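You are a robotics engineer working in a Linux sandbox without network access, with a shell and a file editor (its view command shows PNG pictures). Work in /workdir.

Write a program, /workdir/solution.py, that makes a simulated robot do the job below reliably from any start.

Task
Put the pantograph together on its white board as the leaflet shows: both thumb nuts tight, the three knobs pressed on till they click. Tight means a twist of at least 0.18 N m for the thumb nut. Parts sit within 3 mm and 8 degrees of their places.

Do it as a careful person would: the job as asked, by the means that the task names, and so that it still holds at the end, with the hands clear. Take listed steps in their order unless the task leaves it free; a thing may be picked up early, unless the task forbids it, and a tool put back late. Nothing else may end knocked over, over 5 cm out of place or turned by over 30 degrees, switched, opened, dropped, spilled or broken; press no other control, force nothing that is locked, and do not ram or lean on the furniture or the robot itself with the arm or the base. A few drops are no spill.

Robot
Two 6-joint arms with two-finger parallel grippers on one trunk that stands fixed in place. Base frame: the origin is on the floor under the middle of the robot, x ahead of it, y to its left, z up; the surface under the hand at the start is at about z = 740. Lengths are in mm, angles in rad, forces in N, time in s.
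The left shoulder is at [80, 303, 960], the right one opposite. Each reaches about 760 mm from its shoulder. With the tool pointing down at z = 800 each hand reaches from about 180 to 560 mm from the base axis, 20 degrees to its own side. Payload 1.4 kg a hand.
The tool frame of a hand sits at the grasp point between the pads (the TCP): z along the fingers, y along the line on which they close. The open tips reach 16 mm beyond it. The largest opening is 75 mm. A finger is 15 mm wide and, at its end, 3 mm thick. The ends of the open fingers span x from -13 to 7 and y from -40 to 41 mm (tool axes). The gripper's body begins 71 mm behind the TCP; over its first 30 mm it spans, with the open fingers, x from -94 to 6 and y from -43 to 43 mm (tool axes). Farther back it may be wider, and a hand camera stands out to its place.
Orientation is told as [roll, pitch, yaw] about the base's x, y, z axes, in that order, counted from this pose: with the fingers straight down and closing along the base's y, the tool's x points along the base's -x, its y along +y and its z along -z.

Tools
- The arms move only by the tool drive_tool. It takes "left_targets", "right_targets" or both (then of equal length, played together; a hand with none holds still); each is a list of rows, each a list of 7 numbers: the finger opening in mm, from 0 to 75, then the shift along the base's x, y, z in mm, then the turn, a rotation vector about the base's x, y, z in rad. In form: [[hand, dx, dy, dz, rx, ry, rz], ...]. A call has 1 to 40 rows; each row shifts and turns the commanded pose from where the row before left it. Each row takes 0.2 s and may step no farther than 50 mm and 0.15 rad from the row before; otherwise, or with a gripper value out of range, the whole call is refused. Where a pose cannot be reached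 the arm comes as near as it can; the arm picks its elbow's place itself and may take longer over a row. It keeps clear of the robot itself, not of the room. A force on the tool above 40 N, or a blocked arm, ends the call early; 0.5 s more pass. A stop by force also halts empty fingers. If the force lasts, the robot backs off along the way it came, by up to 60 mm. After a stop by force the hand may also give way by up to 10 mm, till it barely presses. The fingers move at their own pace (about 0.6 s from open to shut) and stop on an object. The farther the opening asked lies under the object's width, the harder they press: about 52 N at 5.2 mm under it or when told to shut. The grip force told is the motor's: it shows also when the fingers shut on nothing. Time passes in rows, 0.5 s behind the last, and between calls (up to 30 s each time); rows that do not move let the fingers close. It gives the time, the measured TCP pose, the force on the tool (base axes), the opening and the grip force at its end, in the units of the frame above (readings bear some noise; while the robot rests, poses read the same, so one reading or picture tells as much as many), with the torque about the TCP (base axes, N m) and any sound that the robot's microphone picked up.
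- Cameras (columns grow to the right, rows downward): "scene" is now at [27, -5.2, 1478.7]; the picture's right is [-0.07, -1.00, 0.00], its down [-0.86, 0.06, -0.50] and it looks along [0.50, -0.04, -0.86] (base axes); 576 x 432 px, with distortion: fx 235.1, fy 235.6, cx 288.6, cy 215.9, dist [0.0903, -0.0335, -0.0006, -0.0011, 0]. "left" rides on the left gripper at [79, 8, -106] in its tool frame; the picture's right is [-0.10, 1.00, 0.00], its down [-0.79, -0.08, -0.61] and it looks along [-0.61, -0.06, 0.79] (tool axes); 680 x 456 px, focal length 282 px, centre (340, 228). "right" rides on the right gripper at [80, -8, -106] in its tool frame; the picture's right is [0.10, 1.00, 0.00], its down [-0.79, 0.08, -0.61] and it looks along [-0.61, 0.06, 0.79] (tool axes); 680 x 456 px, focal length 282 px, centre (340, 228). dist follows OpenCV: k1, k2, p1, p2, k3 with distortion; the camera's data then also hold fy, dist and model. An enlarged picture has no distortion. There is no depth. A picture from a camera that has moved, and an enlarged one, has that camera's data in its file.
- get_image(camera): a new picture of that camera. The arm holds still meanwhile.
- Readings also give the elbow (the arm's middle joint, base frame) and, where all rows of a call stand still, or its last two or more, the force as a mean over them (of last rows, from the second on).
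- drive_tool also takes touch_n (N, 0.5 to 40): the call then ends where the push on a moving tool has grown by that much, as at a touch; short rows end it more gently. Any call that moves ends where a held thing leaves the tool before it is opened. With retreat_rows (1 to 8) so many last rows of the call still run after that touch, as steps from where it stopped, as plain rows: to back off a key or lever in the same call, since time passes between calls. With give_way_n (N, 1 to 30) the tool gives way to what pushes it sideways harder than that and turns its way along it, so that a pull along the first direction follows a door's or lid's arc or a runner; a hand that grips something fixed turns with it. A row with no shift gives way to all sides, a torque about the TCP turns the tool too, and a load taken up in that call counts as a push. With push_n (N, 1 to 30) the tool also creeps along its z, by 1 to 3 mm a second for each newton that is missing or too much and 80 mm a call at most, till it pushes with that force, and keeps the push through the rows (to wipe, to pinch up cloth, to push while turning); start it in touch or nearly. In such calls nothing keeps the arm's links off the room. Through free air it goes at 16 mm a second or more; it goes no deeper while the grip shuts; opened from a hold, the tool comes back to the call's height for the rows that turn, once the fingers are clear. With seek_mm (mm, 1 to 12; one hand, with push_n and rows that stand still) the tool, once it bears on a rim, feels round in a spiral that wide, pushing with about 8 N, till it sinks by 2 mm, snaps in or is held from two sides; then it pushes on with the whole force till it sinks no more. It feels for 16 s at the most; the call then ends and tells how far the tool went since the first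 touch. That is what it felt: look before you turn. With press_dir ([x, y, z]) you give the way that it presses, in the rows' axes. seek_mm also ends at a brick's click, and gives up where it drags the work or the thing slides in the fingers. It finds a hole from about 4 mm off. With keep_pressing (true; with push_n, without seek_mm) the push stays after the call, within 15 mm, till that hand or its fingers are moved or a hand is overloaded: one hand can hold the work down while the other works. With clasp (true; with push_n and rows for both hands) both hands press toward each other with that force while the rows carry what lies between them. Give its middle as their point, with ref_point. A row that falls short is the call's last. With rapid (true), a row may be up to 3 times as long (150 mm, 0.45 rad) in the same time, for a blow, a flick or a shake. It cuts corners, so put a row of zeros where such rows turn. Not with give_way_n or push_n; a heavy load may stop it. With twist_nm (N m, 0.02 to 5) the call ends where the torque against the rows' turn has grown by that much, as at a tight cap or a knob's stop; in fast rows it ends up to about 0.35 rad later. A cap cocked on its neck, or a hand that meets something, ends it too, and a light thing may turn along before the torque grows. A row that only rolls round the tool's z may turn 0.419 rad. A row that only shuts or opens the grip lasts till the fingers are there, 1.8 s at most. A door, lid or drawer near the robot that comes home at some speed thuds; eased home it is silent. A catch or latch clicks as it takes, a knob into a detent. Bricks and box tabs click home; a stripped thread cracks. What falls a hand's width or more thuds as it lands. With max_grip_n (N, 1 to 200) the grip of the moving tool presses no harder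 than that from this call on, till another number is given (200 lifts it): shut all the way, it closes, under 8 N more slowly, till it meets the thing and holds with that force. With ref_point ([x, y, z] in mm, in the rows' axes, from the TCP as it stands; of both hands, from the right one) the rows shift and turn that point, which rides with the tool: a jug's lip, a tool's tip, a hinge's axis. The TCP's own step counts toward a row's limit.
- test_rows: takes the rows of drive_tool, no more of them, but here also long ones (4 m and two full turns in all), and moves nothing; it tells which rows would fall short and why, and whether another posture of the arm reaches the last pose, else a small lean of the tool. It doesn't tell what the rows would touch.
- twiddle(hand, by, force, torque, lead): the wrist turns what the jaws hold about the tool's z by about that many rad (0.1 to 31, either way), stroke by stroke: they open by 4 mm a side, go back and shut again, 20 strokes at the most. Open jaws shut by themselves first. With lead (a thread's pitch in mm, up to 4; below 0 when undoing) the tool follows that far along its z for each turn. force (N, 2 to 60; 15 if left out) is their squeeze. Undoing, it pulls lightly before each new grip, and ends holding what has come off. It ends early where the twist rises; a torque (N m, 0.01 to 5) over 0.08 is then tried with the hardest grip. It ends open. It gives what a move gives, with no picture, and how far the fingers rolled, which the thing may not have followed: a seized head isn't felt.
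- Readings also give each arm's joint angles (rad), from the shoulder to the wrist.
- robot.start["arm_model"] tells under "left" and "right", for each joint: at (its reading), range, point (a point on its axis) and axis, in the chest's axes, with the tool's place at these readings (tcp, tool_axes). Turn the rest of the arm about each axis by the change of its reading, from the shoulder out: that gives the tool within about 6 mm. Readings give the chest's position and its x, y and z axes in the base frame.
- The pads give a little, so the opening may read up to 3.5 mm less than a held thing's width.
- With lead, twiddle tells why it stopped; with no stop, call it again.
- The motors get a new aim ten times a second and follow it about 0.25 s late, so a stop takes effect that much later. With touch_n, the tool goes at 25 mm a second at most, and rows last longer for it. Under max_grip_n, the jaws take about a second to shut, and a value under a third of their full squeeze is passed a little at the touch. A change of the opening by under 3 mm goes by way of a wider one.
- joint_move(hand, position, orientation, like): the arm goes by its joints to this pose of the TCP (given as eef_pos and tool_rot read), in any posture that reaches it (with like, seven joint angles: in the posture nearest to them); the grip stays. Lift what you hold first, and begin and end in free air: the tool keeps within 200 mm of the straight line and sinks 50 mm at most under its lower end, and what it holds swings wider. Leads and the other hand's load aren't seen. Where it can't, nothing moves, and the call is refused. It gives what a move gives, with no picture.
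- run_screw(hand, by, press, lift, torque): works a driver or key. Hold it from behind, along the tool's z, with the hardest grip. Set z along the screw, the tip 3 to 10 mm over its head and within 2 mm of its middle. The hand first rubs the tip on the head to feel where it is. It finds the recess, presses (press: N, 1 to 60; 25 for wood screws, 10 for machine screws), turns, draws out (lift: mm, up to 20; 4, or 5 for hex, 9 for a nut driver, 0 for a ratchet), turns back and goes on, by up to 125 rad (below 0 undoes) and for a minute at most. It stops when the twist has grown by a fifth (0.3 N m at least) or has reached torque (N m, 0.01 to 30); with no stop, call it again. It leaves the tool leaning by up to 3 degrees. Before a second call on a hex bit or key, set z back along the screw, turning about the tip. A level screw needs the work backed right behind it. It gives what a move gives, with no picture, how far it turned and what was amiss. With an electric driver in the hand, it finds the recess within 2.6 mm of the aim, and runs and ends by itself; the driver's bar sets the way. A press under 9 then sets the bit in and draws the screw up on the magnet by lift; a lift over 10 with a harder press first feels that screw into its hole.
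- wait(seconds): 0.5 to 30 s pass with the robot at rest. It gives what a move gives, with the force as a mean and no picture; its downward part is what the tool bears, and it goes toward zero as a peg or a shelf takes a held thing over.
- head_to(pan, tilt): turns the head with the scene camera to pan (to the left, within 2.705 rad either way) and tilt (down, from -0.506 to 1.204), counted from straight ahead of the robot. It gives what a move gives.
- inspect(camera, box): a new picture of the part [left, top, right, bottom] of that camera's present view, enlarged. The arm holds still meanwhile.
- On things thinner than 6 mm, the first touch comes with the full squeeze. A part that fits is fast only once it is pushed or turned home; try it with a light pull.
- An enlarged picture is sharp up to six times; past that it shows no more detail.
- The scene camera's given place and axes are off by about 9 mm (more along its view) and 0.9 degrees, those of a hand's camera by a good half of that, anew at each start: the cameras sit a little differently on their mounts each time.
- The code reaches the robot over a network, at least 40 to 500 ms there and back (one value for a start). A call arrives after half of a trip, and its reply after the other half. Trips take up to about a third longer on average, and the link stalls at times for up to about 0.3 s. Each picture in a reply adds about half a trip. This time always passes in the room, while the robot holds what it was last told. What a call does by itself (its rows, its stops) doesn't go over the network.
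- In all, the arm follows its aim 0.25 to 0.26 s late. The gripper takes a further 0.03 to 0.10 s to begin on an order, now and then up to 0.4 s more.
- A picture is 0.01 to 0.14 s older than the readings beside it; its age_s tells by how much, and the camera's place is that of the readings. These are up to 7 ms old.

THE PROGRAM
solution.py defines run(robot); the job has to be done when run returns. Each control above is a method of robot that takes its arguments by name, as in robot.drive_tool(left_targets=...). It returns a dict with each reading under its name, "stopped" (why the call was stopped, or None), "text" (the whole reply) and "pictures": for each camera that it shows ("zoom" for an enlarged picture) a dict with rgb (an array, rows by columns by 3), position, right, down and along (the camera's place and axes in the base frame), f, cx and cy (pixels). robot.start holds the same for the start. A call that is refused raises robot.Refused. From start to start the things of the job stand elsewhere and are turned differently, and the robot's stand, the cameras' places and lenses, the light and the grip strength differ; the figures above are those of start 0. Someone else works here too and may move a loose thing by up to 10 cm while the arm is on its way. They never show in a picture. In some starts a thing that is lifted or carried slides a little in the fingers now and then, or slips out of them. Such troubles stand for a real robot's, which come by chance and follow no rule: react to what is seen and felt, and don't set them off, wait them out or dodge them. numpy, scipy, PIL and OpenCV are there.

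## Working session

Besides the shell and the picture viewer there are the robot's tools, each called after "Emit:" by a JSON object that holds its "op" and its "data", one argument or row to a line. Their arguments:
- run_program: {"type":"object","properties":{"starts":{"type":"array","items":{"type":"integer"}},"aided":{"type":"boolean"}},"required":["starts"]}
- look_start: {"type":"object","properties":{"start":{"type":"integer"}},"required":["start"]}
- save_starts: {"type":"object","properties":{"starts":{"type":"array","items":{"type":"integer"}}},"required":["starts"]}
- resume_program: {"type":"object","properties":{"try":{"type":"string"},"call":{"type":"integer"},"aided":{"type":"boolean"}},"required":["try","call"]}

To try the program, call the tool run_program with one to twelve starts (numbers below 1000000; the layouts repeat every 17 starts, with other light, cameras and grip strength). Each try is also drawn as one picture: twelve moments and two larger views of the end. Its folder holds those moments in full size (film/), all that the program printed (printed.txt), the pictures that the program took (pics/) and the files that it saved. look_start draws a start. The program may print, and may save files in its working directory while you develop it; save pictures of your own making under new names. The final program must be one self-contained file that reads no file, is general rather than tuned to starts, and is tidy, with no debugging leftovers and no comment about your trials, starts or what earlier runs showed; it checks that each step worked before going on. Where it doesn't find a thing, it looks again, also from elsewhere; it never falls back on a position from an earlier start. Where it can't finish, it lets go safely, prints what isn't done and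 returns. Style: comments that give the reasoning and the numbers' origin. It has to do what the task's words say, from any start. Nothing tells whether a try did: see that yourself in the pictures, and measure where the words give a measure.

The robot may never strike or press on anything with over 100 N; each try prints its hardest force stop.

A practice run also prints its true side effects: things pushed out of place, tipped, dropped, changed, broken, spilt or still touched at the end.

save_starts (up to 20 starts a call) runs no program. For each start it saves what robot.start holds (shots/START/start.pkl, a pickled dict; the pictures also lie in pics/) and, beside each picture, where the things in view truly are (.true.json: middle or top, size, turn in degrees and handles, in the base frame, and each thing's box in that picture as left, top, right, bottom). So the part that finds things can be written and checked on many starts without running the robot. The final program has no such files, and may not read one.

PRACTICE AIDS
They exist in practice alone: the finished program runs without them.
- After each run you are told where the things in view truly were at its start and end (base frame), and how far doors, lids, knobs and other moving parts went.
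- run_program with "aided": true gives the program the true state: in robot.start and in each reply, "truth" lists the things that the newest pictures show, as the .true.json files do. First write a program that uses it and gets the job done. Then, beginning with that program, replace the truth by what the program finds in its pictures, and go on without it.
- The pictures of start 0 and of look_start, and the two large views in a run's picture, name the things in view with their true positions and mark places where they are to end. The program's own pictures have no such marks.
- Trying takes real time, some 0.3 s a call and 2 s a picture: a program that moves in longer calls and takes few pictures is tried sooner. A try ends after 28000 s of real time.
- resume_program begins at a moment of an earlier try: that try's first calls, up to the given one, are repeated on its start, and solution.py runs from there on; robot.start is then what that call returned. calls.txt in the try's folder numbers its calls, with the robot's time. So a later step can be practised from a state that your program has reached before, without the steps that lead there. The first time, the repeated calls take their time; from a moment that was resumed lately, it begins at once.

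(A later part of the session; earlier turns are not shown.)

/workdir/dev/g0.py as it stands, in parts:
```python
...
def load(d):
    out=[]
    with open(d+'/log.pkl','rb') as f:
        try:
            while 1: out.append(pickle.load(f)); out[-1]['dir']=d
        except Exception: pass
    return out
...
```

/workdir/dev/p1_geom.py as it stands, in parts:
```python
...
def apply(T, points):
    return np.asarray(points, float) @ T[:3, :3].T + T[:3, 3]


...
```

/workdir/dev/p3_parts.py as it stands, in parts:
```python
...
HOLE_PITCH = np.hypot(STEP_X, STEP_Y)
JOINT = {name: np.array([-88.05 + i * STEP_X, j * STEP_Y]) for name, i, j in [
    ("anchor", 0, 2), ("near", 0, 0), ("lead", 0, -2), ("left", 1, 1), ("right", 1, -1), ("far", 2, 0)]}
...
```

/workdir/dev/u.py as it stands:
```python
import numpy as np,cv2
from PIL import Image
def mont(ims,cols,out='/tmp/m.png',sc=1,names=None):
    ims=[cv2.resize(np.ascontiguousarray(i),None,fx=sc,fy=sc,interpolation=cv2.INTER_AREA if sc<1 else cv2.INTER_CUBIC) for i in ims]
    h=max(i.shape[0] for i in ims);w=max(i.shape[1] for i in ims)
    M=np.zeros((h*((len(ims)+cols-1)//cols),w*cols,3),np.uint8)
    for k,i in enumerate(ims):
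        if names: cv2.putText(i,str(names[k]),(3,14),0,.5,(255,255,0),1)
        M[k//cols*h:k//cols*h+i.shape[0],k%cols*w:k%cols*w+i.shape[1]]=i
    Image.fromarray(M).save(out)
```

Emit:
{"op": "run_program", "data": {
  "starts": [18,22,23,29,33,34,37,41,42,44,47,49],
  "aided": true
}}

```text
start 18: the program ran to its end; ended at 1988 s after 1218 calls; force stops 0; side effects: none; picture: runs/021_start18/film.png
truly, at the start (base frame, mm): threaded foot middle [352.0, -210.0, 765.0], turned -108.0 degrees; threaded foot middle [501.0, -216.0, 765.0], turned 59.0 degrees; pivot foot middle [441.0, -345.0, 765.0], turned 116.0 degrees; pivot foot middle [344.0, -423.0, 765.0], turned -42.0 degrees; long bar middle [468.0, 325.0, 756.0], turned 4.0 degrees; short bar middle [465.0, 376.0, 756.0], turned 4.0 degrees; long bar middle [461.0, 428.0, 756.0], turned 4.0 degrees; short bar middle [458.0, 480.0, 756.0], turned 4.0 degrees; ring weight middle [532.0, -273.0, 745.0], turned 85.0 degrees; thumb nut middle [391.0, -421.0, 748.0], turned -76.0 degrees; thumb nut middle [675.0, -288.0, 748.0], turned -118.0 degrees; pivot knob middle [666.0, -1.0, 749.0], turned 150.0 degrees; pivot knob middle [481.0, -287.0, 749.0], turned -30.0 degrees; anchor knob middle [422.0, -190.0, 749.0], turned -108.0 degrees; bar rest middle [463.0, 402.0, 746.0], turned -86.0 degrees; holder block middle [534.0, -350.0, 762.0], turned -120.0 degrees
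truly, at the end (base frame, mm): threaded foot middle [503.0, -38.0, 779.0], turned -92.0 degrees; pivot foot middle [597.0, 40.0, 779.0], turned -180.0 degrees; pivot foot middle [409.0, 40.0, 779.0], turned 0.0 degrees; long bar middle [504.0, 117.0, 779.0], turned -39.0 degrees; short bar middle [456.0, 1.0, 778.0], turned -40.0 degrees; long bar middle [503.0, -38.0, 787.0], turned 40.0 degrees; short bar middle [456.0, 79.0, 788.0], turned 39.0 degrees; ring weight middle [411.0, -116.0, 817.0], turned 123.0 degrees; thumb nut middle [503.0, -38.0, 800.0], turned -56.0 degrees; thumb nut middle [503.0, 118.0, 800.0], turned -59.0 degrees; pivot knob middle [597.0, 40.0, 801.0], turned 146.0 degrees; pivot knob middle [409.0, 40.0, 801.0], turned 13.0 degrees; anchor knob middle [409.0, 195.0, 792.0], turned -73.0 degrees; brass collar middle [417.0, 720.0, 744.0], turned 63.0 degrees; bar rest middle [463.0, 402.0, 746.0], turned -86.0 degrees; top handle middle [527.0, 710.0, 773.0], turned 90.0 degrees
The pantograph is put together.

start 22: the program ran to its end; ended at 1696 s after 1001 calls; force stops 0; side effects: none; picture: runs/021_start22/film.png
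truly, at the start (base frame, mm): threaded foot middle [355.0, -338.0, 765.0], turned -62.0 degrees; threaded foot middle [527.0, -433.0, 765.0], turned -166.0 degrees; pivot foot middle [680.0, -234.0, 765.0], turned -5.0 degrees; pivot foot middle [442.0, -297.0, 765.0], turned 150.0 degrees; long bar middle [506.0, 344.0, 756.0], turned 26.0 degrees; short bar middle [484.0, 391.0, 756.0], turned 26.0 degrees; long bar middle [461.0, 438.0, 756.0], turned 26.0 degrees; short bar middle [439.0, 485.0, 756.0], turned 26.0 degrees; lead holder middle [623.0, -367.0, 782.0], turned -64.0 degrees; ring weight middle [411.0, -232.0, 745.0], turned 131.0 degrees; thumb nut middle [469.0, -415.0, 748.0], turned 115.0 degrees; thumb nut middle [305.0, -206.0, 748.0], turned 161.0 degrees; pivot knob middle [305.0, -377.0, 749.0], turned -144.0 degrees; pivot knob middle [541.0, -195.0, 749.0], turned -33.0 degrees; anchor knob middle [398.0, -293.0, 749.0], turned -179.0 degrees; bar rest middle [472.0, 414.0, 746.0], turned -64.0 degrees
truly, at the end (base frame, mm): threaded foot middle [453.0, 118.0, 779.0], turned -3.0 degrees; threaded foot middle [453.0, -37.0, 779.0], turned -92.0 degrees; pivot foot middle [547.0, 40.0, 779.0], turned 0.0 degrees; pivot foot middle [359.0, 40.0, 779.0], turned -179.0 degrees; long bar middle [453.0, 118.0, 779.0], turned -39.0 degrees; short bar middle [406.0, 1.0, 778.0], turned -40.0 degrees; long bar middle [453.0, -38.0, 787.0], turned 40.0 degrees; short bar middle [406.0, 79.0, 788.0], turned 39.0 degrees; lead holder middle [360.0, -116.0, 789.0], turned -31.0 degrees; ring weight middle [359.0, -117.0, 817.0], turned 119.0 degrees; thumb nut middle [453.0, -38.0, 800.0], turned 136.0 degrees; thumb nut middle [453.0,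 118.0, 800.0], turned 172.0 degrees; pivot knob middle [359.0, 40.0, 801.0], turned -32.0 degrees; pivot knob middle [547.0, 40.0, 801.0], turned -7.0 degrees; anchor knob middle [359.0, 195.0, 792.0], turned -114.0 degrees; brass collar middle [367.0, 720.0, 744.0], turned 63.0 degrees
Trouble: the ring weight has slipped out of the fingers.
The pantograph is put together.

start 23: the program ran to its end; ended at 1487 s after 979 calls; force stops 0; side effects: none; picture: runs/021_start23/film.png
truly, at the start (base frame, mm): threaded foot middle [452.0, -191.0, 765.0], turned 106.0 degrees; threaded foot middle [482.0, -376.0, 765.0], turned -147.0 degrees; pivot foot middle [570.0, -304.0, 765.0], turned 67.0 degrees; pivot foot middle [306.0, -272.0, 765.0], turned -72.0 degrees; long bar middle [399.0, 342.0, 756.0], turned -17.0 degrees; short bar middle [415.0, 392.0, 756.0], turned -17.0 degrees; long bar middle [430.0, 441.0, 756.0], turned -17.0 degrees; short bar middle [445.0, 491.0, 756.0], turned -17.0 degrees; lead holder middle [647.0, -298.0, 782.0], turned -120.0 degrees; ring weight middle [481.0, -330.0, 745.0], turned 103.0 degrees; thumb nut middle [546.0, -223.0, 748.0], turned 175.0 degrees; thumb nut middle [390.0, -291.0, 748.0], turned -76.0 degrees; pivot knob middle [406.0, -345.0, 749.0], turned -40.0 degrees; pivot knob middle [501.0, -446.0, 749.0], turned 105.0 degrees; anchor knob middle [650.0, -362.0, 749.0], turned -23.0 degrees; pantograph board middle [447.0, 40.0, 767.0], turned -90.0 degrees
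truly, at the end (base frame, mm): threaded foot middle [453.0, 118.0, 779.0], turned 177.0 degrees; pivot foot middle [547.0, 40.0, 779.0], turned 90.0 degrees; long bar middle [453.0, 117.0, 779.0], turned -39.0 degrees; short bar middle [406.0, 1.0, 778.0], turned -39.0 degrees; long bar middle [453.0, -37.0, 787.0], turned -141.0 degrees; short bar middle [406.0, 79.0, 788.0], turned 39.0 degrees; ring weight middle [360.0, -115.0, 817.0], turned 129.0 degrees; thumb nut middle [453.0, 118.0, 800.0], turned -177.0 degrees; thumb nut middle [453.0, -38.0, 800.0], turned -71.0 degrees; pivot knob middle [547.0, 40.0, 801.0], turned 11.0 degrees; pivot knob middle [359.0, 40.0, 801.0], turned 174.0 degrees; anchor knob middle [359.0, 195.0, 792.0], turned 45.0 degrees; brass collar middle [367.0, 720.0, 744.0], turned 63.0 degrees; bar rest middle [422.0, 416.0, 746.0], turned -107.0 degrees; top handle middle [477.0, 710.0, 773.0], turned 90.0 degrees; short spacer middle [417.0, 800.0, 744.0], turned -73.0 degrees
The pantograph is put together.

start 29: the program ran to its end; ended at 1579 s after 988 calls; force stops 0; side effects: none; picture: runs/021_start29/film.png
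truly, at the start (base frame, mm): threaded foot middle [322.0, -232.0, 765.0], turned -176.0 degrees; threaded foot middle [404.0, -215.0, 765.0], turned -87.0 degrees; pivot foot middle [503.0, -212.0, 765.0], turned -124.0 degrees; pivot foot middle [407.0, -259.0, 765.0], turned -105.0 degrees; long bar middle [335.0, 313.0, 756.0], turned -21.0 degrees; short bar middle [354.0, 361.0, 756.0], turned -21.0 degrees; long bar middle [372.0, 410.0, 756.0], turned -21.0 degrees; short bar middle [390.0, 459.0, 756.0], turned -21.0 degrees; lead holder middle [412.0, -351.0, 782.0], turned -120.0 degrees; ring weight middle [422.0, -417.0, 745.0], turned 100.0 degrees; thumb nut middle [227.0, -409.0, 748.0], turned 41.0 degrees; thumb nut middle [348.0, -406.0, 748.0], turned 70.0 degrees; pivot knob middle [281.0, -235.0, 749.0], turned -59.0 degrees; pivot knob middle [204.0, -252.0, 749.0], turned -124.0 degrees; anchor knob middle [242.0, -349.0, 749.0], turned -41.0 degrees; bar rest middle [363.0, 386.0, 746.0], turned -111.0 degrees
truly, at the end (base frame, mm): threaded foot middle [353.0, -37.0, 779.0], turned 178.0 degrees; threaded foot middle [353.0, 118.0, 779.0], turned -93.0 degrees; pivot foot middle [447.0, 40.0, 779.0], turned -90.0 degrees; pivot foot middle [259.0, 40.0, 779.0], turned 0.0 degrees; long bar middle [353.0, 117.0, 779.0], turned -39.0 degrees; short bar middle [306.0, 1.0, 778.0], turned -39.0 degrees; long bar middle [353.0, -38.0, 787.0], turned -140.0 degrees; short bar middle [306.0, 79.0, 788.0], turned 39.0 degrees; lead holder middle [260.0, -115.0, 789.0], turned -59.0 degrees; ring weight middle [260.0, -115.0, 817.0], turned -175.0 degrees; thumb nut middle [353.0, -38.0, 800.0], turned 3.0 degrees; thumb nut middle [353.0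, 118.0, 800.0], turned 120.0 degrees; pivot knob middle [447.0, 40.0, 801.0], turned -92.0 degrees; pivot knob middle [259.0, 40.0, 801.0], turned -114.0 degrees; anchor knob middle [259.0, 195.0, 792.0], turned 143.0 degrees; brass collar middle [267.0, 720.0, 744.0], turned 63.0 degrees
The pantograph is put together.

start 33: the program ran to its end; ended at 1746 s after 1107 calls; force stops 0; side effects: none; picture: runs/021_start33/film.png
truly, at the start (base frame, mm): threaded foot middle [366.0, -342.0, 765.0], turned 41.0 degrees; threaded foot middle [318.0, -216.0, 765.0], turned 126.0 degrees; pivot foot middle [508.0, -273.0, 765.0], turned 132.0 degrees; pivot foot middle [380.0, -287.0, 765.0], turned -12.0 degrees; long bar middle [468.0, 383.0, 756.0], turned 28.0 degrees; short bar middle [444.0, 429.0, 756.0], turned 28.0 degrees; long bar middle [420.0, 475.0, 756.0], turned 28.0 degrees; short bar middle [395.0, 521.0, 756.0], turned 28.0 degrees; lead holder middle [437.0, -328.0, 782.0], turned -76.0 degrees; ring weight middle [674.0, -101.0, 745.0], turned -45.0 degrees; thumb nut middle [742.0, -251.0, 748.0], turned 170.0 degrees; thumb nut middle [420.0, -231.0, 748.0], turned 13.0 degrees; pivot knob middle [437.0, -144.0, 749.0], turned 75.0 degrees; pivot knob middle [317.0, -283.0, 749.0], turned -4.0 degrees; anchor knob middle [532.0, -193.0, 749.0], turned -161.0 degrees; holder block middle [437.0, -328.0, 762.0], turned -76.0 degrees
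truly, at the end (base frame, mm): threaded foot middle [453.0, 13.0, 779.0], turned 88.0 degrees; pivot foot middle [547.0, 90.0, 779.0], turned 180.0 degrees; long bar middle [453.0, 167.0, 779.0], turned -39.0 degrees; short bar middle [406.0, 51.0, 778.0], turned -39.0 degrees; long bar middle [453.0, 12.0, 787.0], turned 40.0 degrees; short bar middle [405.0, 129.0, 788.0], turned 39.0 degrees; ring weight middle [360.0, -66.0, 817.0], turned -27.0 degrees; thumb nut middle [453.0, 12.0, 800.0], turned 180.0 degrees; thumb nut middle [453.0, 168.0, 800.0], turned 51.0 degrees; pivot knob middle [547.0, 90.0, 801.0], turned 99.0 degrees; pivot knob middle [359.0, 90.0, 801.0], turned 1.0 degrees; anchor knob middle [359.0, 245.0, 792.0], turned -86.0 degrees; bar rest middle [432.0, 452.0, 746.0], turned -62.0 degrees; brass collar middle [367.0, 770.0, 744.0], turned 63.0 degrees; holder block middle [437.0, -328.0, 762.0], turned -76.0 degrees; top handle middle [477.0, 760.0, 773.0], turned 90.0 degrees
The pantograph is put together.

start 34: the program ran to its end; ended at 1672 s after 1042 calls; force stops 0; side effects: none; picture: runs/021_start34/film.png
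truly, at the start (base frame, mm): threaded foot middle [334.0, -416.0, 765.0], turned -76.0 degrees; threaded foot middle [484.0, -352.0, 765.0], turned 39.0 degrees; pivot foot middle [342.0, -471.0, 765.0], turned 64.0 degrees; pivot foot middle [449.0, -406.0, 765.0], turned 64.0 degrees; long bar middle [509.0, 238.0, 756.0], turned 10.0 degrees; short bar middle [500.0, 289.0, 756.0], turned 10.0 degrees; long bar middle [492.0, 340.0, 756.0], turned 10.0 degrees; short bar middle [483.0, 392.0, 756.0], turned 10.0 degrees; lead holder middle [574.0, -387.0, 782.0], turned -99.0 degrees; ring weight middle [302.0, -356.0, 745.0], turned 57.0 degrees; thumb nut middle [681.0, -420.0, 748.0], turned 154.0 degrees; thumb nut middle [410.0, -461.0, 748.0], turned 54.0 degrees; pivot knob middle [292.0, -287.0, 749.0], turned -11.0 degrees; pivot knob middle [401.0, -357.0, 749.0], turned 10.0 degrees; anchor knob middle [393.0, -406.0, 749.0], turned -72.0 degrees; bar rest middle [496.0, 315.0, 746.0], turned -80.0 degrees
truly, at the end (base frame, mm): threaded foot middle [453.0, -137.0, 779.0], turned -2.0 degrees; threaded foot middle [453.0, 18.0, 779.0], turned 87.0 degrees; pivot foot middle [359.0, -60.0, 779.0], turned -180.0 degrees; long bar middle [453.0, 18.0, 779.0], turned -39.0 degrees; short bar middle [406.0, -99.0, 778.0], turned -39.0 degrees; long bar middle [453.0, -138.0, 787.0], turned -140.0 degrees; short bar middle [406.0, -21.0, 788.0], turned 39.0 degrees; ring weight middle [361.0, -215.0, 817.0], turned 146.0 degrees; thumb nut middle [453.0, -137.0, 800.0], turned 138.0 degrees; thumb nut middle [453.0, 18.0, 800.0], turned 91.0 degrees; pivot knob middle [359.0, -60.0, 801.0], turned -44.0 degrees; pivot knob middle [547.0, -60.0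, 801.0], turned 43.0 degrees; anchor knob middle [359.0, 95.0, 792.0], turned -8.0 degrees; brass collar middle [367.0, 620.0, 744.0], turned 63.0 degrees; top handle middle [477.0, 610.0, 773.0], turned 90.0 degrees; short spacer middle [417.0, 700.0, 744.0], turned -73.0 degrees
Trouble: the threaded foot has slipped out of the fingers.
The pantograph is put together.

start 37: the program ran to its end; ended at 1703 s after 1076 calls; force stops 0; side effects: none; picture: runs/021_start37/film.png
truly, at the start (base frame, mm): threaded foot middle [513.0, -259.0, 765.0], turned -37.0 degrees; threaded foot middle [380.0, -435.0, 765.0], turned 84.0 degrees; pivot foot middle [385.0, -292.0, 765.0], turned -107.0 degrees; pivot foot middle [269.0, -304.0, 765.0], turned 35.0 degrees; long bar middle [333.0, 272.0, 756.0], turned -11.0 degrees; short bar middle [343.0, 323.0, 756.0], turned -11.0 degrees; long bar middle [353.0, 375.0, 756.0], turned -11.0 degrees; short bar middle [363.0, 426.0, 756.0], turned -11.0 degrees; lead holder middle [295.0, -377.0, 782.0], turned -90.0 degrees; ring weight middle [477.0, -469.0, 745.0], turned -62.0 degrees; thumb nut middle [318.0, -272.0, 748.0], turned -93.0 degrees; thumb nut middle [626.0, -231.0, 748.0], turned 67.0 degrees; pivot knob middle [374.0, -343.0, 749.0], turned -69.0 degrees; pivot knob middle [241.0, -362.0, 749.0], turned -71.0 degrees; anchor knob middle [449.0, -375.0, 749.0], turned -17.0 degrees; bar rest middle [348.0, 349.0, 746.0], turned -101.0 degrees
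truly, at the end (base frame, mm): threaded foot middle [353.0, -87.0, 779.0], turned 178.0 degrees; pivot foot middle [259.0, -10.0, 779.0], turned -180.0 degrees; long bar middle [354.0, 67.0, 779.0], turned -39.0 degrees; short bar middle [306.0, -49.0, 778.0], turned -39.0 degrees; long bar middle [353.0, -87.0, 787.0], turned -140.0 degrees; short bar middle [306.0, 29.0, 788.0], turned 39.0 degrees; lead holder middle [259.0, -165.0, 789.0], turned 11.0 degrees; ring weight middle [258.0, -165.0, 817.0], turned -1.0 degrees; thumb nut middle [353.0, 68.0, 800.0], turned -126.0 degrees; thumb nut middle [353.0, -88.0, 800.0], turned 0.0 degrees; pivot knob middle [447.0, -10.0, 801.0], turned -26.0 degrees; pivot knob middle [259.0, -10.0, 801.0], turned 69.0 degrees; anchor knob middle [259.0, 145.0, 792.0], turned 36.0 degrees; brass collar middle [267.0, 670.0, 744.0], turned 63.0 degrees; holder block middle [295.0, -377.0, 762.0], turned -90.0 degrees; top handle middle [377.0, 660.0, 773.0], turned 90.0 degrees
The pantograph is put together.

start 41: the program ran to its end; ended at 1739 s after 1036 calls; force stops 0; side effects: none; picture: runs/021_start41/film.png
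truly, at the start (base frame, mm): threaded foot middle [528.0, -73.0, 765.0], turned 18.0 degrees; threaded foot middle [229.0, -279.0, 765.0], turned 154.0 degrees; pivot foot middle [500.0, -257.0, 765.0], turned -134.0 degrees; pivot foot middle [343.0, -326.0, 765.0], turned 73.0 degrees; long bar middle [350.0, 411.0, 756.0], turned -11.0 degrees; short bar middle [359.0, 462.0, 756.0], turned -11.0 degrees; long bar middle [369.0, 513.0, 756.0], turned -11.0 degrees; short bar middle [379.0, 564.0, 756.0], turned -11.0 degrees; lead holder middle [422.0, -268.0, 782.0], turned -104.0 degrees; ring weight middle [343.0, -91.0, 745.0], turned -156.0 degrees; thumb nut middle [528.0, -23.0, 748.0], turned -130.0 degrees; thumb nut middle [236.0, -114.0, 748.0], turned -145.0 degrees; pivot knob middle [331.0, -172.0, 749.0], turned 42.0 degrees; pivot knob middle [577.0, -44.0, 749.0], turned 34.0 degrees; anchor knob middle [420.0, -162.0, 749.0], turned -112.0 degrees; pantograph board middle [347.0, 140.0, 767.0], turned -90.0 degrees
truly, at the end (base frame, mm): threaded foot middle [353.0, 217.0, 779.0], turned -2.0 degrees; long bar middle [353.0, 217.0, 779.0], turned -39.0 degrees; short bar middle [306.0, 101.0, 778.0], turned -39.0 degrees; long bar middle [353.0, 63.0, 787.0], turned 39.0 degrees; short bar middle [306.0, 178.0, 788.0], turned 39.0 degrees; ring weight middle [259.0, -14.0, 817.0], turned -160.0 degrees; thumb nut middle [353.0, 217.0, 800.0], turned -153.0 degrees; thumb nut middle [353.0, 62.0, 800.0], turned 136.0 degrees; pivot knob middle [259.0, 140.0, 801.0], turned 79.0 degrees; pivot knob middle [447.0, 140.0, 801.0], turned 52.0 degrees; anchor knob middle [259.0, 295.0, 792.0], turned 13.0 degrees; bar rest middle [364.0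, 487.0, 746.0], turned -101.0 degrees; brass collar middle [267.0, 820.0, 744.0], turned 63.0 degrees; top handle middle [377.0, 810.0, 773.0], turned 90.0 degrees; holder block middle [422.0, -268.0, 762.0], turned -104.0 degrees; short spacer middle [317.0, 900.0, 744.0], turned -73.0 degrees
The pantograph is put together.

start 42: the program ran to its end; ended at 1762 s after 1090 calls; force stops 0; side effects: none; picture: runs/021_start42/film.png
truly, at the start (base frame, mm): threaded foot middle [292.0, -314.0, 765.0], turned -78.0 degrees; threaded foot middle [249.0, -352.0, 765.0], turned -24.0 degrees; pivot foot middle [550.0, -389.0, 765.0], turned 179.0 degrees; pivot foot middle [347.0, -321.0, 765.0], turned 17.0 degrees; long bar middle [348.0, 235.0, 756.0], turned 3.0 degrees; short bar middle [346.0, 287.0, 756.0], turned 3.0 degrees; long bar middle [343.0, 339.0, 756.0], turned 3.0 degrees; short bar middle [340.0, 391.0, 756.0], turned 3.0 degrees; lead holder middle [469.0, -348.0, 782.0], turned -60.0 degrees; ring weight middle [212.0, -541.0, 745.0], turned -20.0 degrees; thumb nut middle [282.0, -457.0, 748.0], turned 6.0 degrees; thumb nut middle [606.0, -319.0, 748.0], turned 24.0 degrees; anchor knob middle [391.0, -521.0, 749.0], turned -89.0 degrees; bar rest middle [344.0, 313.0, 746.0], turned -87.0 degrees; top handle middle [377.0, 610.0, 773.0], turned 90.0 degrees; holder block middle [469.0, -348.0, 762.0], turned -60.0 degrees
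truly, at the end (base frame, mm): threaded foot middle [353.0, 18.0, 779.0], turned -92.0 degrees; threaded foot middle [353.0, -137.0, 779.0], turned 88.0 degrees; pivot foot middle [259.0, -60.0, 779.0], turned -90.0 degrees; long bar middle [354.0, 18.0, 779.0], turned -39.0 degrees; short bar middle [306.0, -99.0, 778.0], turned -39.0 degrees; long bar middle [353.0, -137.0, 787.0], turned -141.0 degrees; short bar middle [306.0, -21.0, 788.0], turned 39.0 degrees; lead holder middle [259.0, -214.0, 789.0], turned -10.0 degrees; ring weight middle [260.0, -214.0, 817.0], turned 63.0 degrees; thumb nut middle [353.0, -137.0, 800.0], turned 77.0 degrees; thumb nut middle [353.0, 18.0, 800.0], turned 49.0 degrees; pivot knob middle [447.0, -60.0, 801.0], turned -168.0 degrees; pivot knob middle [259.0, -60.0, 801.0], turned 61.0 degrees; anchor knob middle [259.0, 95.0, 792.0], turned -17.0 degrees; brass collar middle [267.0, 620.0, 744.0], turned 63.0 degrees; top handle middle [377.0, 610.0, 773.0], turned 90.0 degrees
The pantograph is put together.

start 44: the program ran to its end; ended at 1671 s after 1040 calls; force stops 0; side effects: none; picture: runs/021_start44/film.png
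truly, at the start (base frame, mm): threaded foot middle [431.0, -217.0, 765.0], turned -162.0 degrees; threaded foot middle [403.0, -339.0, 765.0], turned -21.0 degrees; pivot foot middle [570.0, -330.0, 765.0], turned 51.0 degrees; pivot foot middle [465.0, -277.0, 765.0], turned -81.0 degrees; long bar middle [484.0, 333.0, 756.0], turned -3.0 degrees; short bar middle [487.0, 385.0, 756.0], turned -3.0 degrees; long bar middle [489.0, 437.0, 756.0], turned -3.0 degrees; short bar middle [492.0, 489.0, 756.0], turned -3.0 degrees; lead holder middle [527.0, -387.0, 782.0], turned -85.0 degrees; ring weight middle [716.0, -314.0, 745.0], turned -47.0 degrees; thumb nut middle [563.0, -221.0, 748.0], turned 87.0 degrees; thumb nut middle [352.0, -366.0, 748.0], turned 145.0 degrees; pivot knob middle [644.0, -145.0, 749.0], turned -12.0 degrees; pivot knob middle [702.0, -366.0, 749.0], turned -175.0 degrees; anchor knob middle [504.0, -207.0, 749.0], turned -27.0 degrees; bar rest middle [488.0, 411.0, 746.0], turned -93.0 degrees
truly, at the end (base frame, mm): threaded foot middle [453.0, 118.0, 779.0], turned -93.0 degrees; threaded foot middle [453.0, -38.0, 779.0], turned -3.0 degrees; pivot foot middle [359.0, 40.0, 779.0], turned 90.0 degrees; pivot foot middle [547.0, 40.0, 779.0], turned -90.0 degrees; long bar middle [453.0, 117.0, 779.0], turned -39.0 degrees; short bar middle [406.0, 1.0, 778.0], turned -39.0 degrees; long bar middle [453.0, -38.0, 787.0], turned -141.0 degrees; short bar middle [406.0, 79.0, 788.0], turned 39.0 degrees; ring weight middle [360.0, -115.0, 817.0], turned -25.0 degrees; thumb nut middle [453.0, 118.0, 800.0], turned 97.0 degrees; thumb nut middle [453.0, -38.0, 800.0], turned 150.0 degrees; pivot knob middle [547.0, 40.0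, 801.0], turned 4.0 degrees; pivot knob middle [359.0, 40.0, 801.0], turned -103.0 degrees; anchor knob middle [359.0, 195.0, 792.0], turned 19.0 degrees; brass collar middle [367.0, 720.0, 744.0], turned 63.0 degrees; top handle middle [477.0, 710.0, 773.0], turned 90.0 degrees
The pantograph is put together.

start 47: the program ran to its end; ended at 2131 s after 1194 calls; force stops 0; side effects: none; picture: runs/021_start47/film.png
truly, at the start (base frame, mm): threaded foot middle [345.0, -332.0, 765.0], turned -10.0 degrees; threaded foot middle [569.0, -324.0, 765.0], turned 62.0 degrees; pivot foot middle [306.0, -233.0, 765.0], turned -138.0 degrees; pivot foot middle [260.0, -240.0, 765.0], turned 80.0 degrees; long bar middle [396.0, 332.0, 756.0], turned 5.0 degrees; short bar middle [391.0, 384.0, 756.0], turned 5.0 degrees; long bar middle [387.0, 436.0, 756.0], turned 5.0 degrees; short bar middle [382.0, 487.0, 756.0], turned 5.0 degrees; lead holder middle [441.0, -281.0, 782.0], turned -62.0 degrees; ring weight middle [498.0, -423.0, 745.0], turned -100.0 degrees; thumb nut middle [645.0, -318.0, 748.0], turned 155.0 degrees; thumb nut middle [255.0, -409.0, 748.0], turned -132.0 degrees; pivot knob middle [512.0, -260.0, 749.0], turned -130.0 degrees; pivot knob middle [386.0, -240.0, 749.0], turned 1.0 degrees; anchor knob middle [254.0, -309.0, 749.0], turned -165.0 degrees; holder block middle [441.0, -281.0, 762.0], turned -62.0 degrees
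truly, at the end (base frame, mm): threaded foot middle [403.0, 118.0, 779.0], turned 87.0 degrees; pivot foot middle [497.0, 40.0, 779.0], turned 180.0 degrees; long bar middle [403.0, 118.0, 779.0], turned -39.0 degrees; short bar middle [356.0, 2.0, 778.0], turned -39.0 degrees; long bar middle [403.0, -37.0, 787.0], turned 39.0 degrees; short bar middle [356.0, 80.0, 788.0], turned 39.0 degrees; ring weight middle [309.0, -115.0, 817.0], turned -66.0 degrees; thumb nut middle [403.0, 118.0, 800.0], turned -180.0 degrees; thumb nut middle [403.0, -37.0, 800.0], turned -50.0 degrees; pivot knob middle [309.0, 40.0, 801.0], turned -81.0 degrees; pivot knob middle [497.0, 40.0, 801.0], turned 31.0 degrees; anchor knob middle [309.0, 195.0, 792.0], turned -6.0 degrees; brass collar middle [317.0, 720.0, 744.0], turned 63.0 degrees; bar rest middle [389.0, 410.0, 746.0], turned -85.0 degrees; top handle middle [427.0, 710.0, 773.0], turned 90.0 degrees; short spacer middle [367.0, 800.0, 744.0], turned -73.0 degrees
Trouble: the ring weight is not where it was.
The pantograph is put together.

start 49: the program ran to its end; ended at 1658 s after 1020 calls; force stops 0; side effects: none; picture: runs/021_start49/film.png
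truly, at the start (base frame, mm): threaded foot middle [548.0, -305.0, 765.0], turned 171.0 degrees; threaded foot middle [309.0, -301.0, 765.0], turned -138.0 degrees; pivot foot middle [468.0, -340.0, 765.0], turned -135.0 degrees; pivot foot middle [286.0, -425.0, 765.0], turned -78.0 degrees; long bar middle [503.0, 306.0, 756.0], turned -13.0 degrees; short bar middle [515.0, 357.0, 756.0], turned -13.0 degrees; long bar middle [527.0, 407.0, 756.0], turned -13.0 degrees; short bar middle [539.0, 458.0, 756.0], turned -13.0 degrees; lead holder middle [459.0, -268.0, 782.0], turned -75.0 degrees; ring weight middle [251.0, -217.0, 745.0], turned 75.0 degrees; thumb nut middle [450.0, -434.0, 748.0], turned 40.0 degrees; thumb nut middle [276.0, -353.0, 748.0], turned -2.0 degrees; pivot knob middle [367.0, -301.0, 749.0], turned 162.0 degrees; pivot knob middle [379.0, -194.0, 749.0], turned 32.0 degrees; anchor knob middle [561.0, -222.0, 749.0], turned 89.0 degrees; holder block middle [459.0, -268.0, 762.0], turned -75.0 degrees
truly, at the end (base frame, mm): threaded foot middle [403.0, 118.0, 779.0], turned -3.0 degrees; pivot foot middle [497.0, 40.0, 779.0], turned -90.0 degrees; long bar middle [403.0, 117.0, 779.0], turned -40.0 degrees; short bar middle [356.0, 1.0, 778.0], turned -39.0 degrees; long bar middle [403.0, -38.0, 787.0], turned 40.0 degrees; short bar middle [355.0, 79.0, 788.0], turned 39.0 degrees; ring weight middle [311.0, -115.0, 817.0], turned 22.0 degrees; thumb nut middle [403.0, -38.0, 800.0], turned 73.0 degrees; thumb nut middle [403.0, 118.0, 800.0], turned -58.0 degrees; pivot knob middle [309.0, 40.0, 801.0], turned -150.0 degrees; pivot knob middle [497.0, 40.0, 801.0], turned 55.0 degrees; anchor knob middle [309.0, 195.0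, 792.0], turned 154.0 degrees; brass collar middle [317.0, 720.0, 744.0], turned 63.0 degrees; top handle middle [427.0, 710.0, 773.0], turned 90.0 degrees; short spacer middle [367.0, 800.0, 744.0], turned -73.0 degrees; bar rest middle [521.0, 382.0, 746.0], turned -103.0 degrees
Trouble: the thumb nut is not where it was.
The pantograph is put together.
```

```bash
cd /workdir/dev; cp -r /workdir/dev/p*_*.py /tmp/; mkdir -p v21; cp p*_*.py ck.py v21/; cat > fin.py <<'E'
from g0 import *
import re
for d in sorted(glob.glob(f'/workdir/runs/0{sys.argv[1]}*')):
    L=load(d); N=np.r_[JOINT['lead'],0]
    F=[e for e in L if e['what']=='fit' and e['support']>.5 and len(e['pics'])==2]
    def last(kind,by,z):
        c=[e for e in F if e['kind']==kind and e['by']==by]
        if not c: return None
        T=c[-1]['T']
        P=[apply(T,[x,0,z])-N for x in ((-HOLE_PITCH,HOLE_PITCH) if 'bar' in kind else (0,))]
        return min(P,key=norm)[:2]
    tr=[t for e in L if e['what']=='call' for t in e['r'].get('truth') or []]
    g=lambda k:np.array([t for t in tr if t['name']==k][-1]['centre'][:2])
    print(d[-2:],'bar',last('long bar','look_at',9),last('long bar','target',9),'lead',last('lead holder','look_at',63),last('lead holder','target',63),'ring',last('ring weight','look_at',5),'true',g('lead holder')-g('anchor knob')+[0,311.3],g('ring weight')-g('anchor knob')+[0,311.3],[t for t in tr if t['name']=='lead holder'][-1].get('tilt'))
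E
python3 fin.py 21 | sed 's/  */ /g'; cat /workdir/start0/pics/000_scene.json | head -c 600
```

```text
18 bar [0.7 0.3] [ 0.6 -0.3] lead [ 0.9 -0.8] [ 0.9 -0.8] ring [ 1.4 -0.4] true [1. 0.3] [2. 0.3] 0
22 bar [1.6 0.6] [1. 0.4] lead [ 1.2 -0.4] [ 0.9 -0.5] ring [ 0.7 -1.1] true [1. 0.3] [ 0. -0.7] 1
23 bar [ 0.7 -0.9] [0.5 1.9] lead [0.7 0.8] [0.5 0.7] ring [1. 0.5] true [1. 2.3] [1. 1.3] 1
29 bar [-0. 0.9] [0.1 0.8] lead [0.9 0.4] [0.8 0.2] ring [1.4 0.7] true [1. 1.3] [1. 1.3] 1
33 bar [ 0.9 -0.1] [-0. 0.8] lead [ 0.5 -0.3] [ 0.8 -0.2] ring [ 0.7 -0.7] true [1. 0.3] [1. 0.3] 0
34 bar [ 0.8 -0.1] [ 0.4 -0.4] lead [ 0.4 -0.3] [ 0.3 -0.3] ring [1.9 0. ] true [1. 1.3] [2. 1.3] 1
37 bar [1.2 0. ] [-0.1 1.4] lead [0.3 0.7] [0.5 0.8] ring [-1.1 0.5] true [0. 1.3] [-1. 1.3] 1
41 bar [0.1 0.8] [-0.2 1.3] lead [-0.4 1.1] [-0.3 1.2] ring [0.2 1.2] true [0. 2.3] [0. 2.3] 1
42 bar [ 0.9 -0.6] [-1.1 1.3] lead [-0.5 1. ] [-0.5 1.1] ring [0.5 0.9] true [0. 2.3] [1. 2.3] 1
44 bar [ 1.7 -1. ] [0.1 1.3] lead [0.4 0.7] [0.5 0.8] ring [1.1 1.1] true [0. 1.3] [1. 1.3] 0
47 bar [0.8 0.3] [-0.2 2.1] lead [-0.4 0.9] [-0.3 0.8] ring [0.3 1. ] true [0. 2.3] [0. 1.3] 0
49 bar [ 0.9 -1.3] [0.1 0.6] lead [ 0.9 -0.7] [ 0.8 -0.7] ring [2. 0.5] true [1. 0.3] [2. 1.3] 1
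{"position": [27.0, -5.2, 1478.7], "right": [-0.0707, -0.9975, 0.0], "down": [-0.8627, 0.0612, -0.502], "along": [0.5008, -0.0355, -0.8649], "f": 235.1, "cx": 288.6, "cy": 215.9, "fy": 235.6, "dist": [0.0903, -0.0335, -0.0006, -0.0011, 0], "model": "radial", "age_s": 0.125}
```

View /workdir/runs/021_start49/film.png

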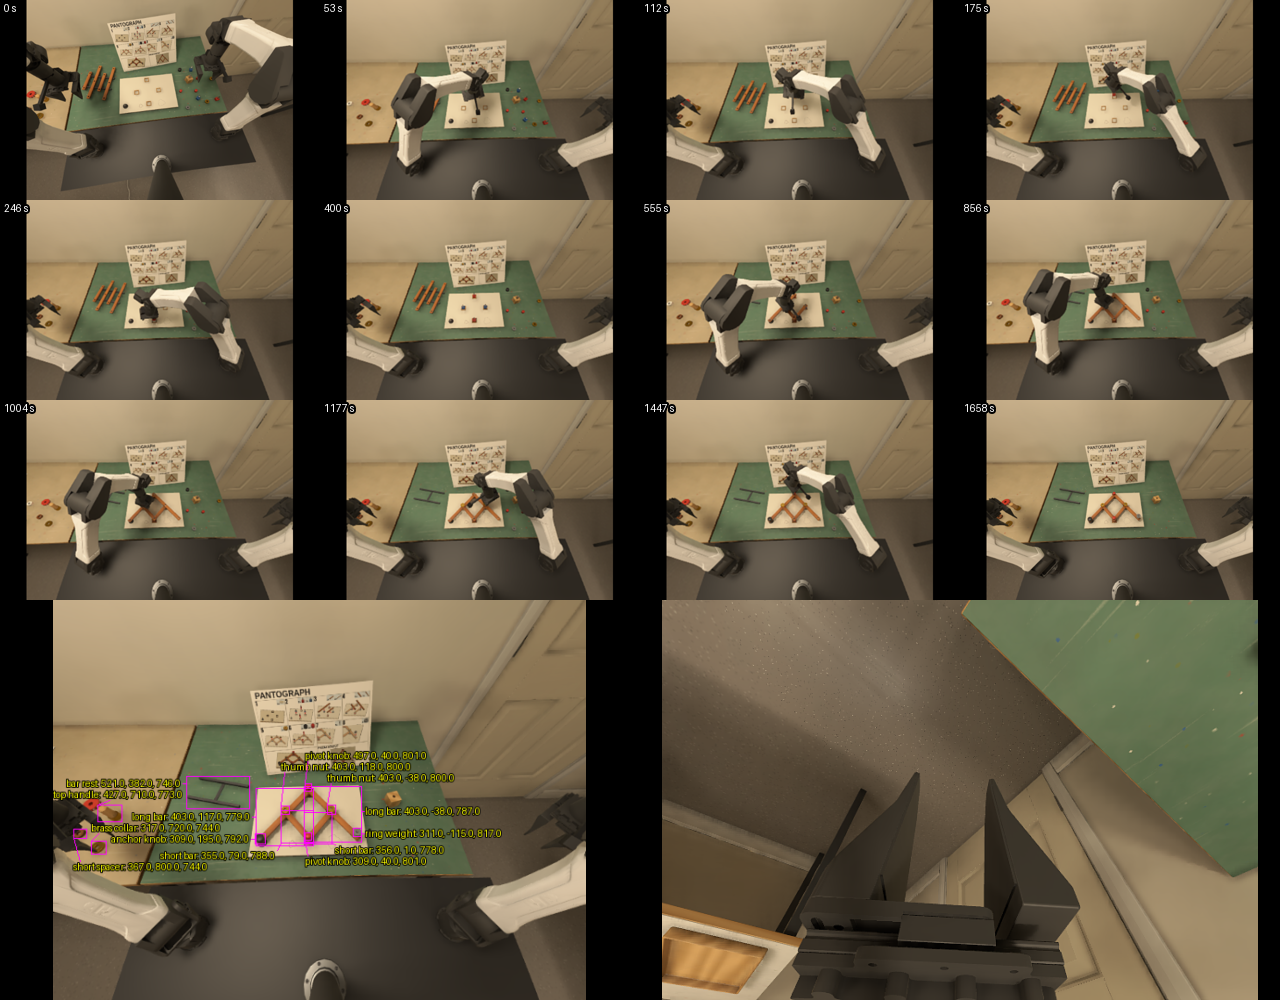

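```bash
cd /workdir/dev; ls; wc -l p*_*.py; cat mk.sh; cat ck.py; cat harness.py
```

```text
a.py
b0.py
b1.py
b2.py
body.py
cal.py
cams6.pkl
cases.pkl
ck.py
d2.py
d3.py
dr.py
e1.py
e10.py
e2.py
e3.py
e4.py
e5.py
e6.py
e7.py
e8.py
e9.py
ed.py
fin.py
fix5.pkl
fix5b.pkl
g0.py
g1.py
g2.py
g3.py
harness.py
lay.pkl
lg
lib0.py
ls.py
mc.py
mc2.py
mk.sh
mk_lay.py
p1_geom.py
p2_solid.py
p3_parts.py
p4_vision.py
p5_arm.py
p6_hand.py
p7_scene.py
p8_plan.py
p9_job.py
pa_job.py
pl.py
rp.py
s1.py
sv.py
t.py
t1.py
t2.py
u.py
v17
v18
v21
  106 p1_geom.py
   80 p2_solid.py
  113 p3_parts.py
  241 p4_vision.py
  325 p5_arm.py
  141 p6_hand.py
  192 p7_scene.py
  141 p8_plan.py
  307 p9_job.py
  261 pa_job.py
 1907 total
#!/bin/bash
# usage: mk.sh ["python lines"]
cd /workdir/dev; (cat p[1-9a-f]_*.py ck.py; echo "$1"; cat harness.py) > ../solution.py; python3 -c "import ast;ast.parse(open('../solution.py').read())"; date
RESUME=None; STOP_AT=None; SKIP=(); DROPS={}
class Halt(BaseException): pass
def save(job):
    i=STEPS.index(job.remaining[0])
    st=dict(n=NCALL[0],things=[(t.kind,t.T,t.spotted) for t in job.things],parts={STEPS.index(s):job.things.index(t) for s,t in job.parts.items()},done=[STEPS.index(s) for s in job.done],
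            hands=[{k:v for k,v in h.__dict__.items() if k not in('robot','things','chain','held')} for h in job.hands],view=job.head.view.__dict__,base=job.head.base,start=job.robot.start)
    pickle.dump(st,open(f'state{i}_{NCALL[0]}.pkl','wb')); say('STATE',i)
    if STOP_AT is not None and i>=STOP_AT: raise Halt
def restore(job,f):
    st=pickle.load(open(f,'rb')); job.robot.start=st['start']; job.__init__(job.robot); NCALL[0]=st['n']
    job.things+=[Thing(*t) for t in st['things']]; job.parts={STEPS[s]:job.things[t] for s,t in st['parts'].items()}; job.done={STEPS[s] for s in st['done']}
    for h,d in zip(job.hands,st['hands']): h.__dict__.update(d)
    job.head=Head.__new__(Head); job.head.robot=job.robot; job.head.base=st['base']; job.head.view=Picture.__new__(Picture); job.head.view.__dict__.update(st['view'])
_work=Job.work
def _w(job):
    if RESUME: restore(job,RESUME)
    job.done|={STEPS[i] for i in SKIP}
    try: _work(job)
    except Halt: pass
    finally: keep(what='final',truth=TRUTH[0])
Job.work=_w

NDROP=0; DROPSETS=[(0,1,2,3),(4,5,6,7,8,9,8,9),(10,11,12,13,14)]; CUR=[None]
_do=Job.do
def _d(job,step):
    if NDROP and not CUR[0]:
        rng=np.random.default_rng(int(abs(sum(job.robot.start['left_eef_pos'])+sum(job.robot.start['right_eef_pos']))*10))
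        for s in DROPSETS: DROPS[int(rng.choice(s))]=rng.uniform(.3,.85)
        say('drops',DROPS)
    CUR[0]=step; _do(job,step)
Job.do=_d
_tr=Hand.travel
def _t(h,goal):
    if h.held and STEPS.index(CUR[0]) in DROPS:
        way=h.way_to(goal); h.drive(way[:int(len(way)*DROPS.pop(STEPS.index(CUR[0])))+1]); say('DROP',h.held.kind,(h.T@h.in_hand)[:3,3]); h.held=None; h.grip(h.width+20); raise Trouble('test drop')
    _tr(h,goal)
Hand.travel=_t



# ---- development harness ----
import pickle, time, sys, traceback
np.set_printoptions(precision=1, suppress=True, linewidth=200)
LOG = []; _f = []; NCALL = [0]; NOW = [0]; PICNO = {}; TRUTH = [None]
def say(*a):
    if not _f: _f.append(open('log.txt', 'w'))
    print(f'[{NCALL[0]} {NOW[0]:.0f}s]', *a, file=_f[0], flush=True)
def keep(**k):
    with open('log.pkl', 'ab') as f: pickle.dump(dict(n=NCALL[0], **k), f)
class Spy:
    def __init__(s, robot): s._r = robot; s.start = robot.start; s.Refused = robot.Refused; keep(what='start', start={k: v for k, v in robot.start.items()})
    def __getattr__(s, name):
        f = getattr(s._r, name)
        def g(**k):
            r = f(**k); NCALL[0] += 1; NOW[0] = r.get('t', NOW[0])
            for c, p in (r.get('pictures') or {}).items(): p['no'] = (NCALL[0], c); cv2.imwrite(f'p{NCALL[0]:04d}.png', np.ascontiguousarray(p['rgb'][..., ::-1]))
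            if r.get('truth'): TRUTH[0] = r['truth']
            keep(what='call', name=name, args=k, r={a: ({c: {x: y for x, y in p.items() if x != 'rgb'} for c, p in v.items()} if a == 'pictures' else v) for a, v in r.items()})
            if r.get('stopped'): say('STOP', r['stopped'])
            if r.get('heard'): say('SOUND', name, r['heard'])
            if 'out of reach' in r['text']: say('SHORT', r['text'].split('out of reach')[1].split('\n')[0][35:])
            return r
        return g
_pi = Picture.__init__
def _p(s, data, camera): _pi(s, data, camera); s.no = data.get('no')
Picture.__init__ = _p
def _name(solids):
    for k, v in list(SHAPE.items()) + [('BOARD', BOARD), ('PALM', PALM), (-1, FINGERS[-1]), (1, FINGERS[1])]:
        if v is solids: return k
def _pic(p): return dict(no=p.no, f=p.f, centre=p.centre, camera=p.camera.copy())
_fi = Fit.__init__
def _ff(s, pictures, solids, guess, spread, others=()):
    _fi(s, pictures, solids, guess, spread, others)
    keep(what='fit', kind=_name(solids), pics=[_pic(p) for p in pictures], guess=guess, spread=spread, others=[(_name(a), T) for a, T in others], T=s.T, support=s.support, count=s.count, doubt=s.doubt, by=sys._getframe(1).f_code.co_name)
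Fit.__init__ = _ff
def mm(t): return np.asarray(t) * [1, 1, 1, 1e3, 1e3, 1e3]
_le = Arm.learn
def _l(s, seen, cov):
    a = gap(s.T, seen); _le(s, seen, cov); keep(what='learn', side=s.side, q=s.q, seen=seen, cov=cov, miss=a, local=s.local, errors=s.errors, base=s.told_base, mount=s.mount)
Arm.learn = _l
_run = run
def run(robot):
    t = time.time(); c = time.process_time()
    try: _run(Spy(robot))
    except Exception: say(traceback.format_exc()); print(traceback.format_exc()[-300:])
    say('real', time.time() - t, 'cpu', time.process_time() - c)
```

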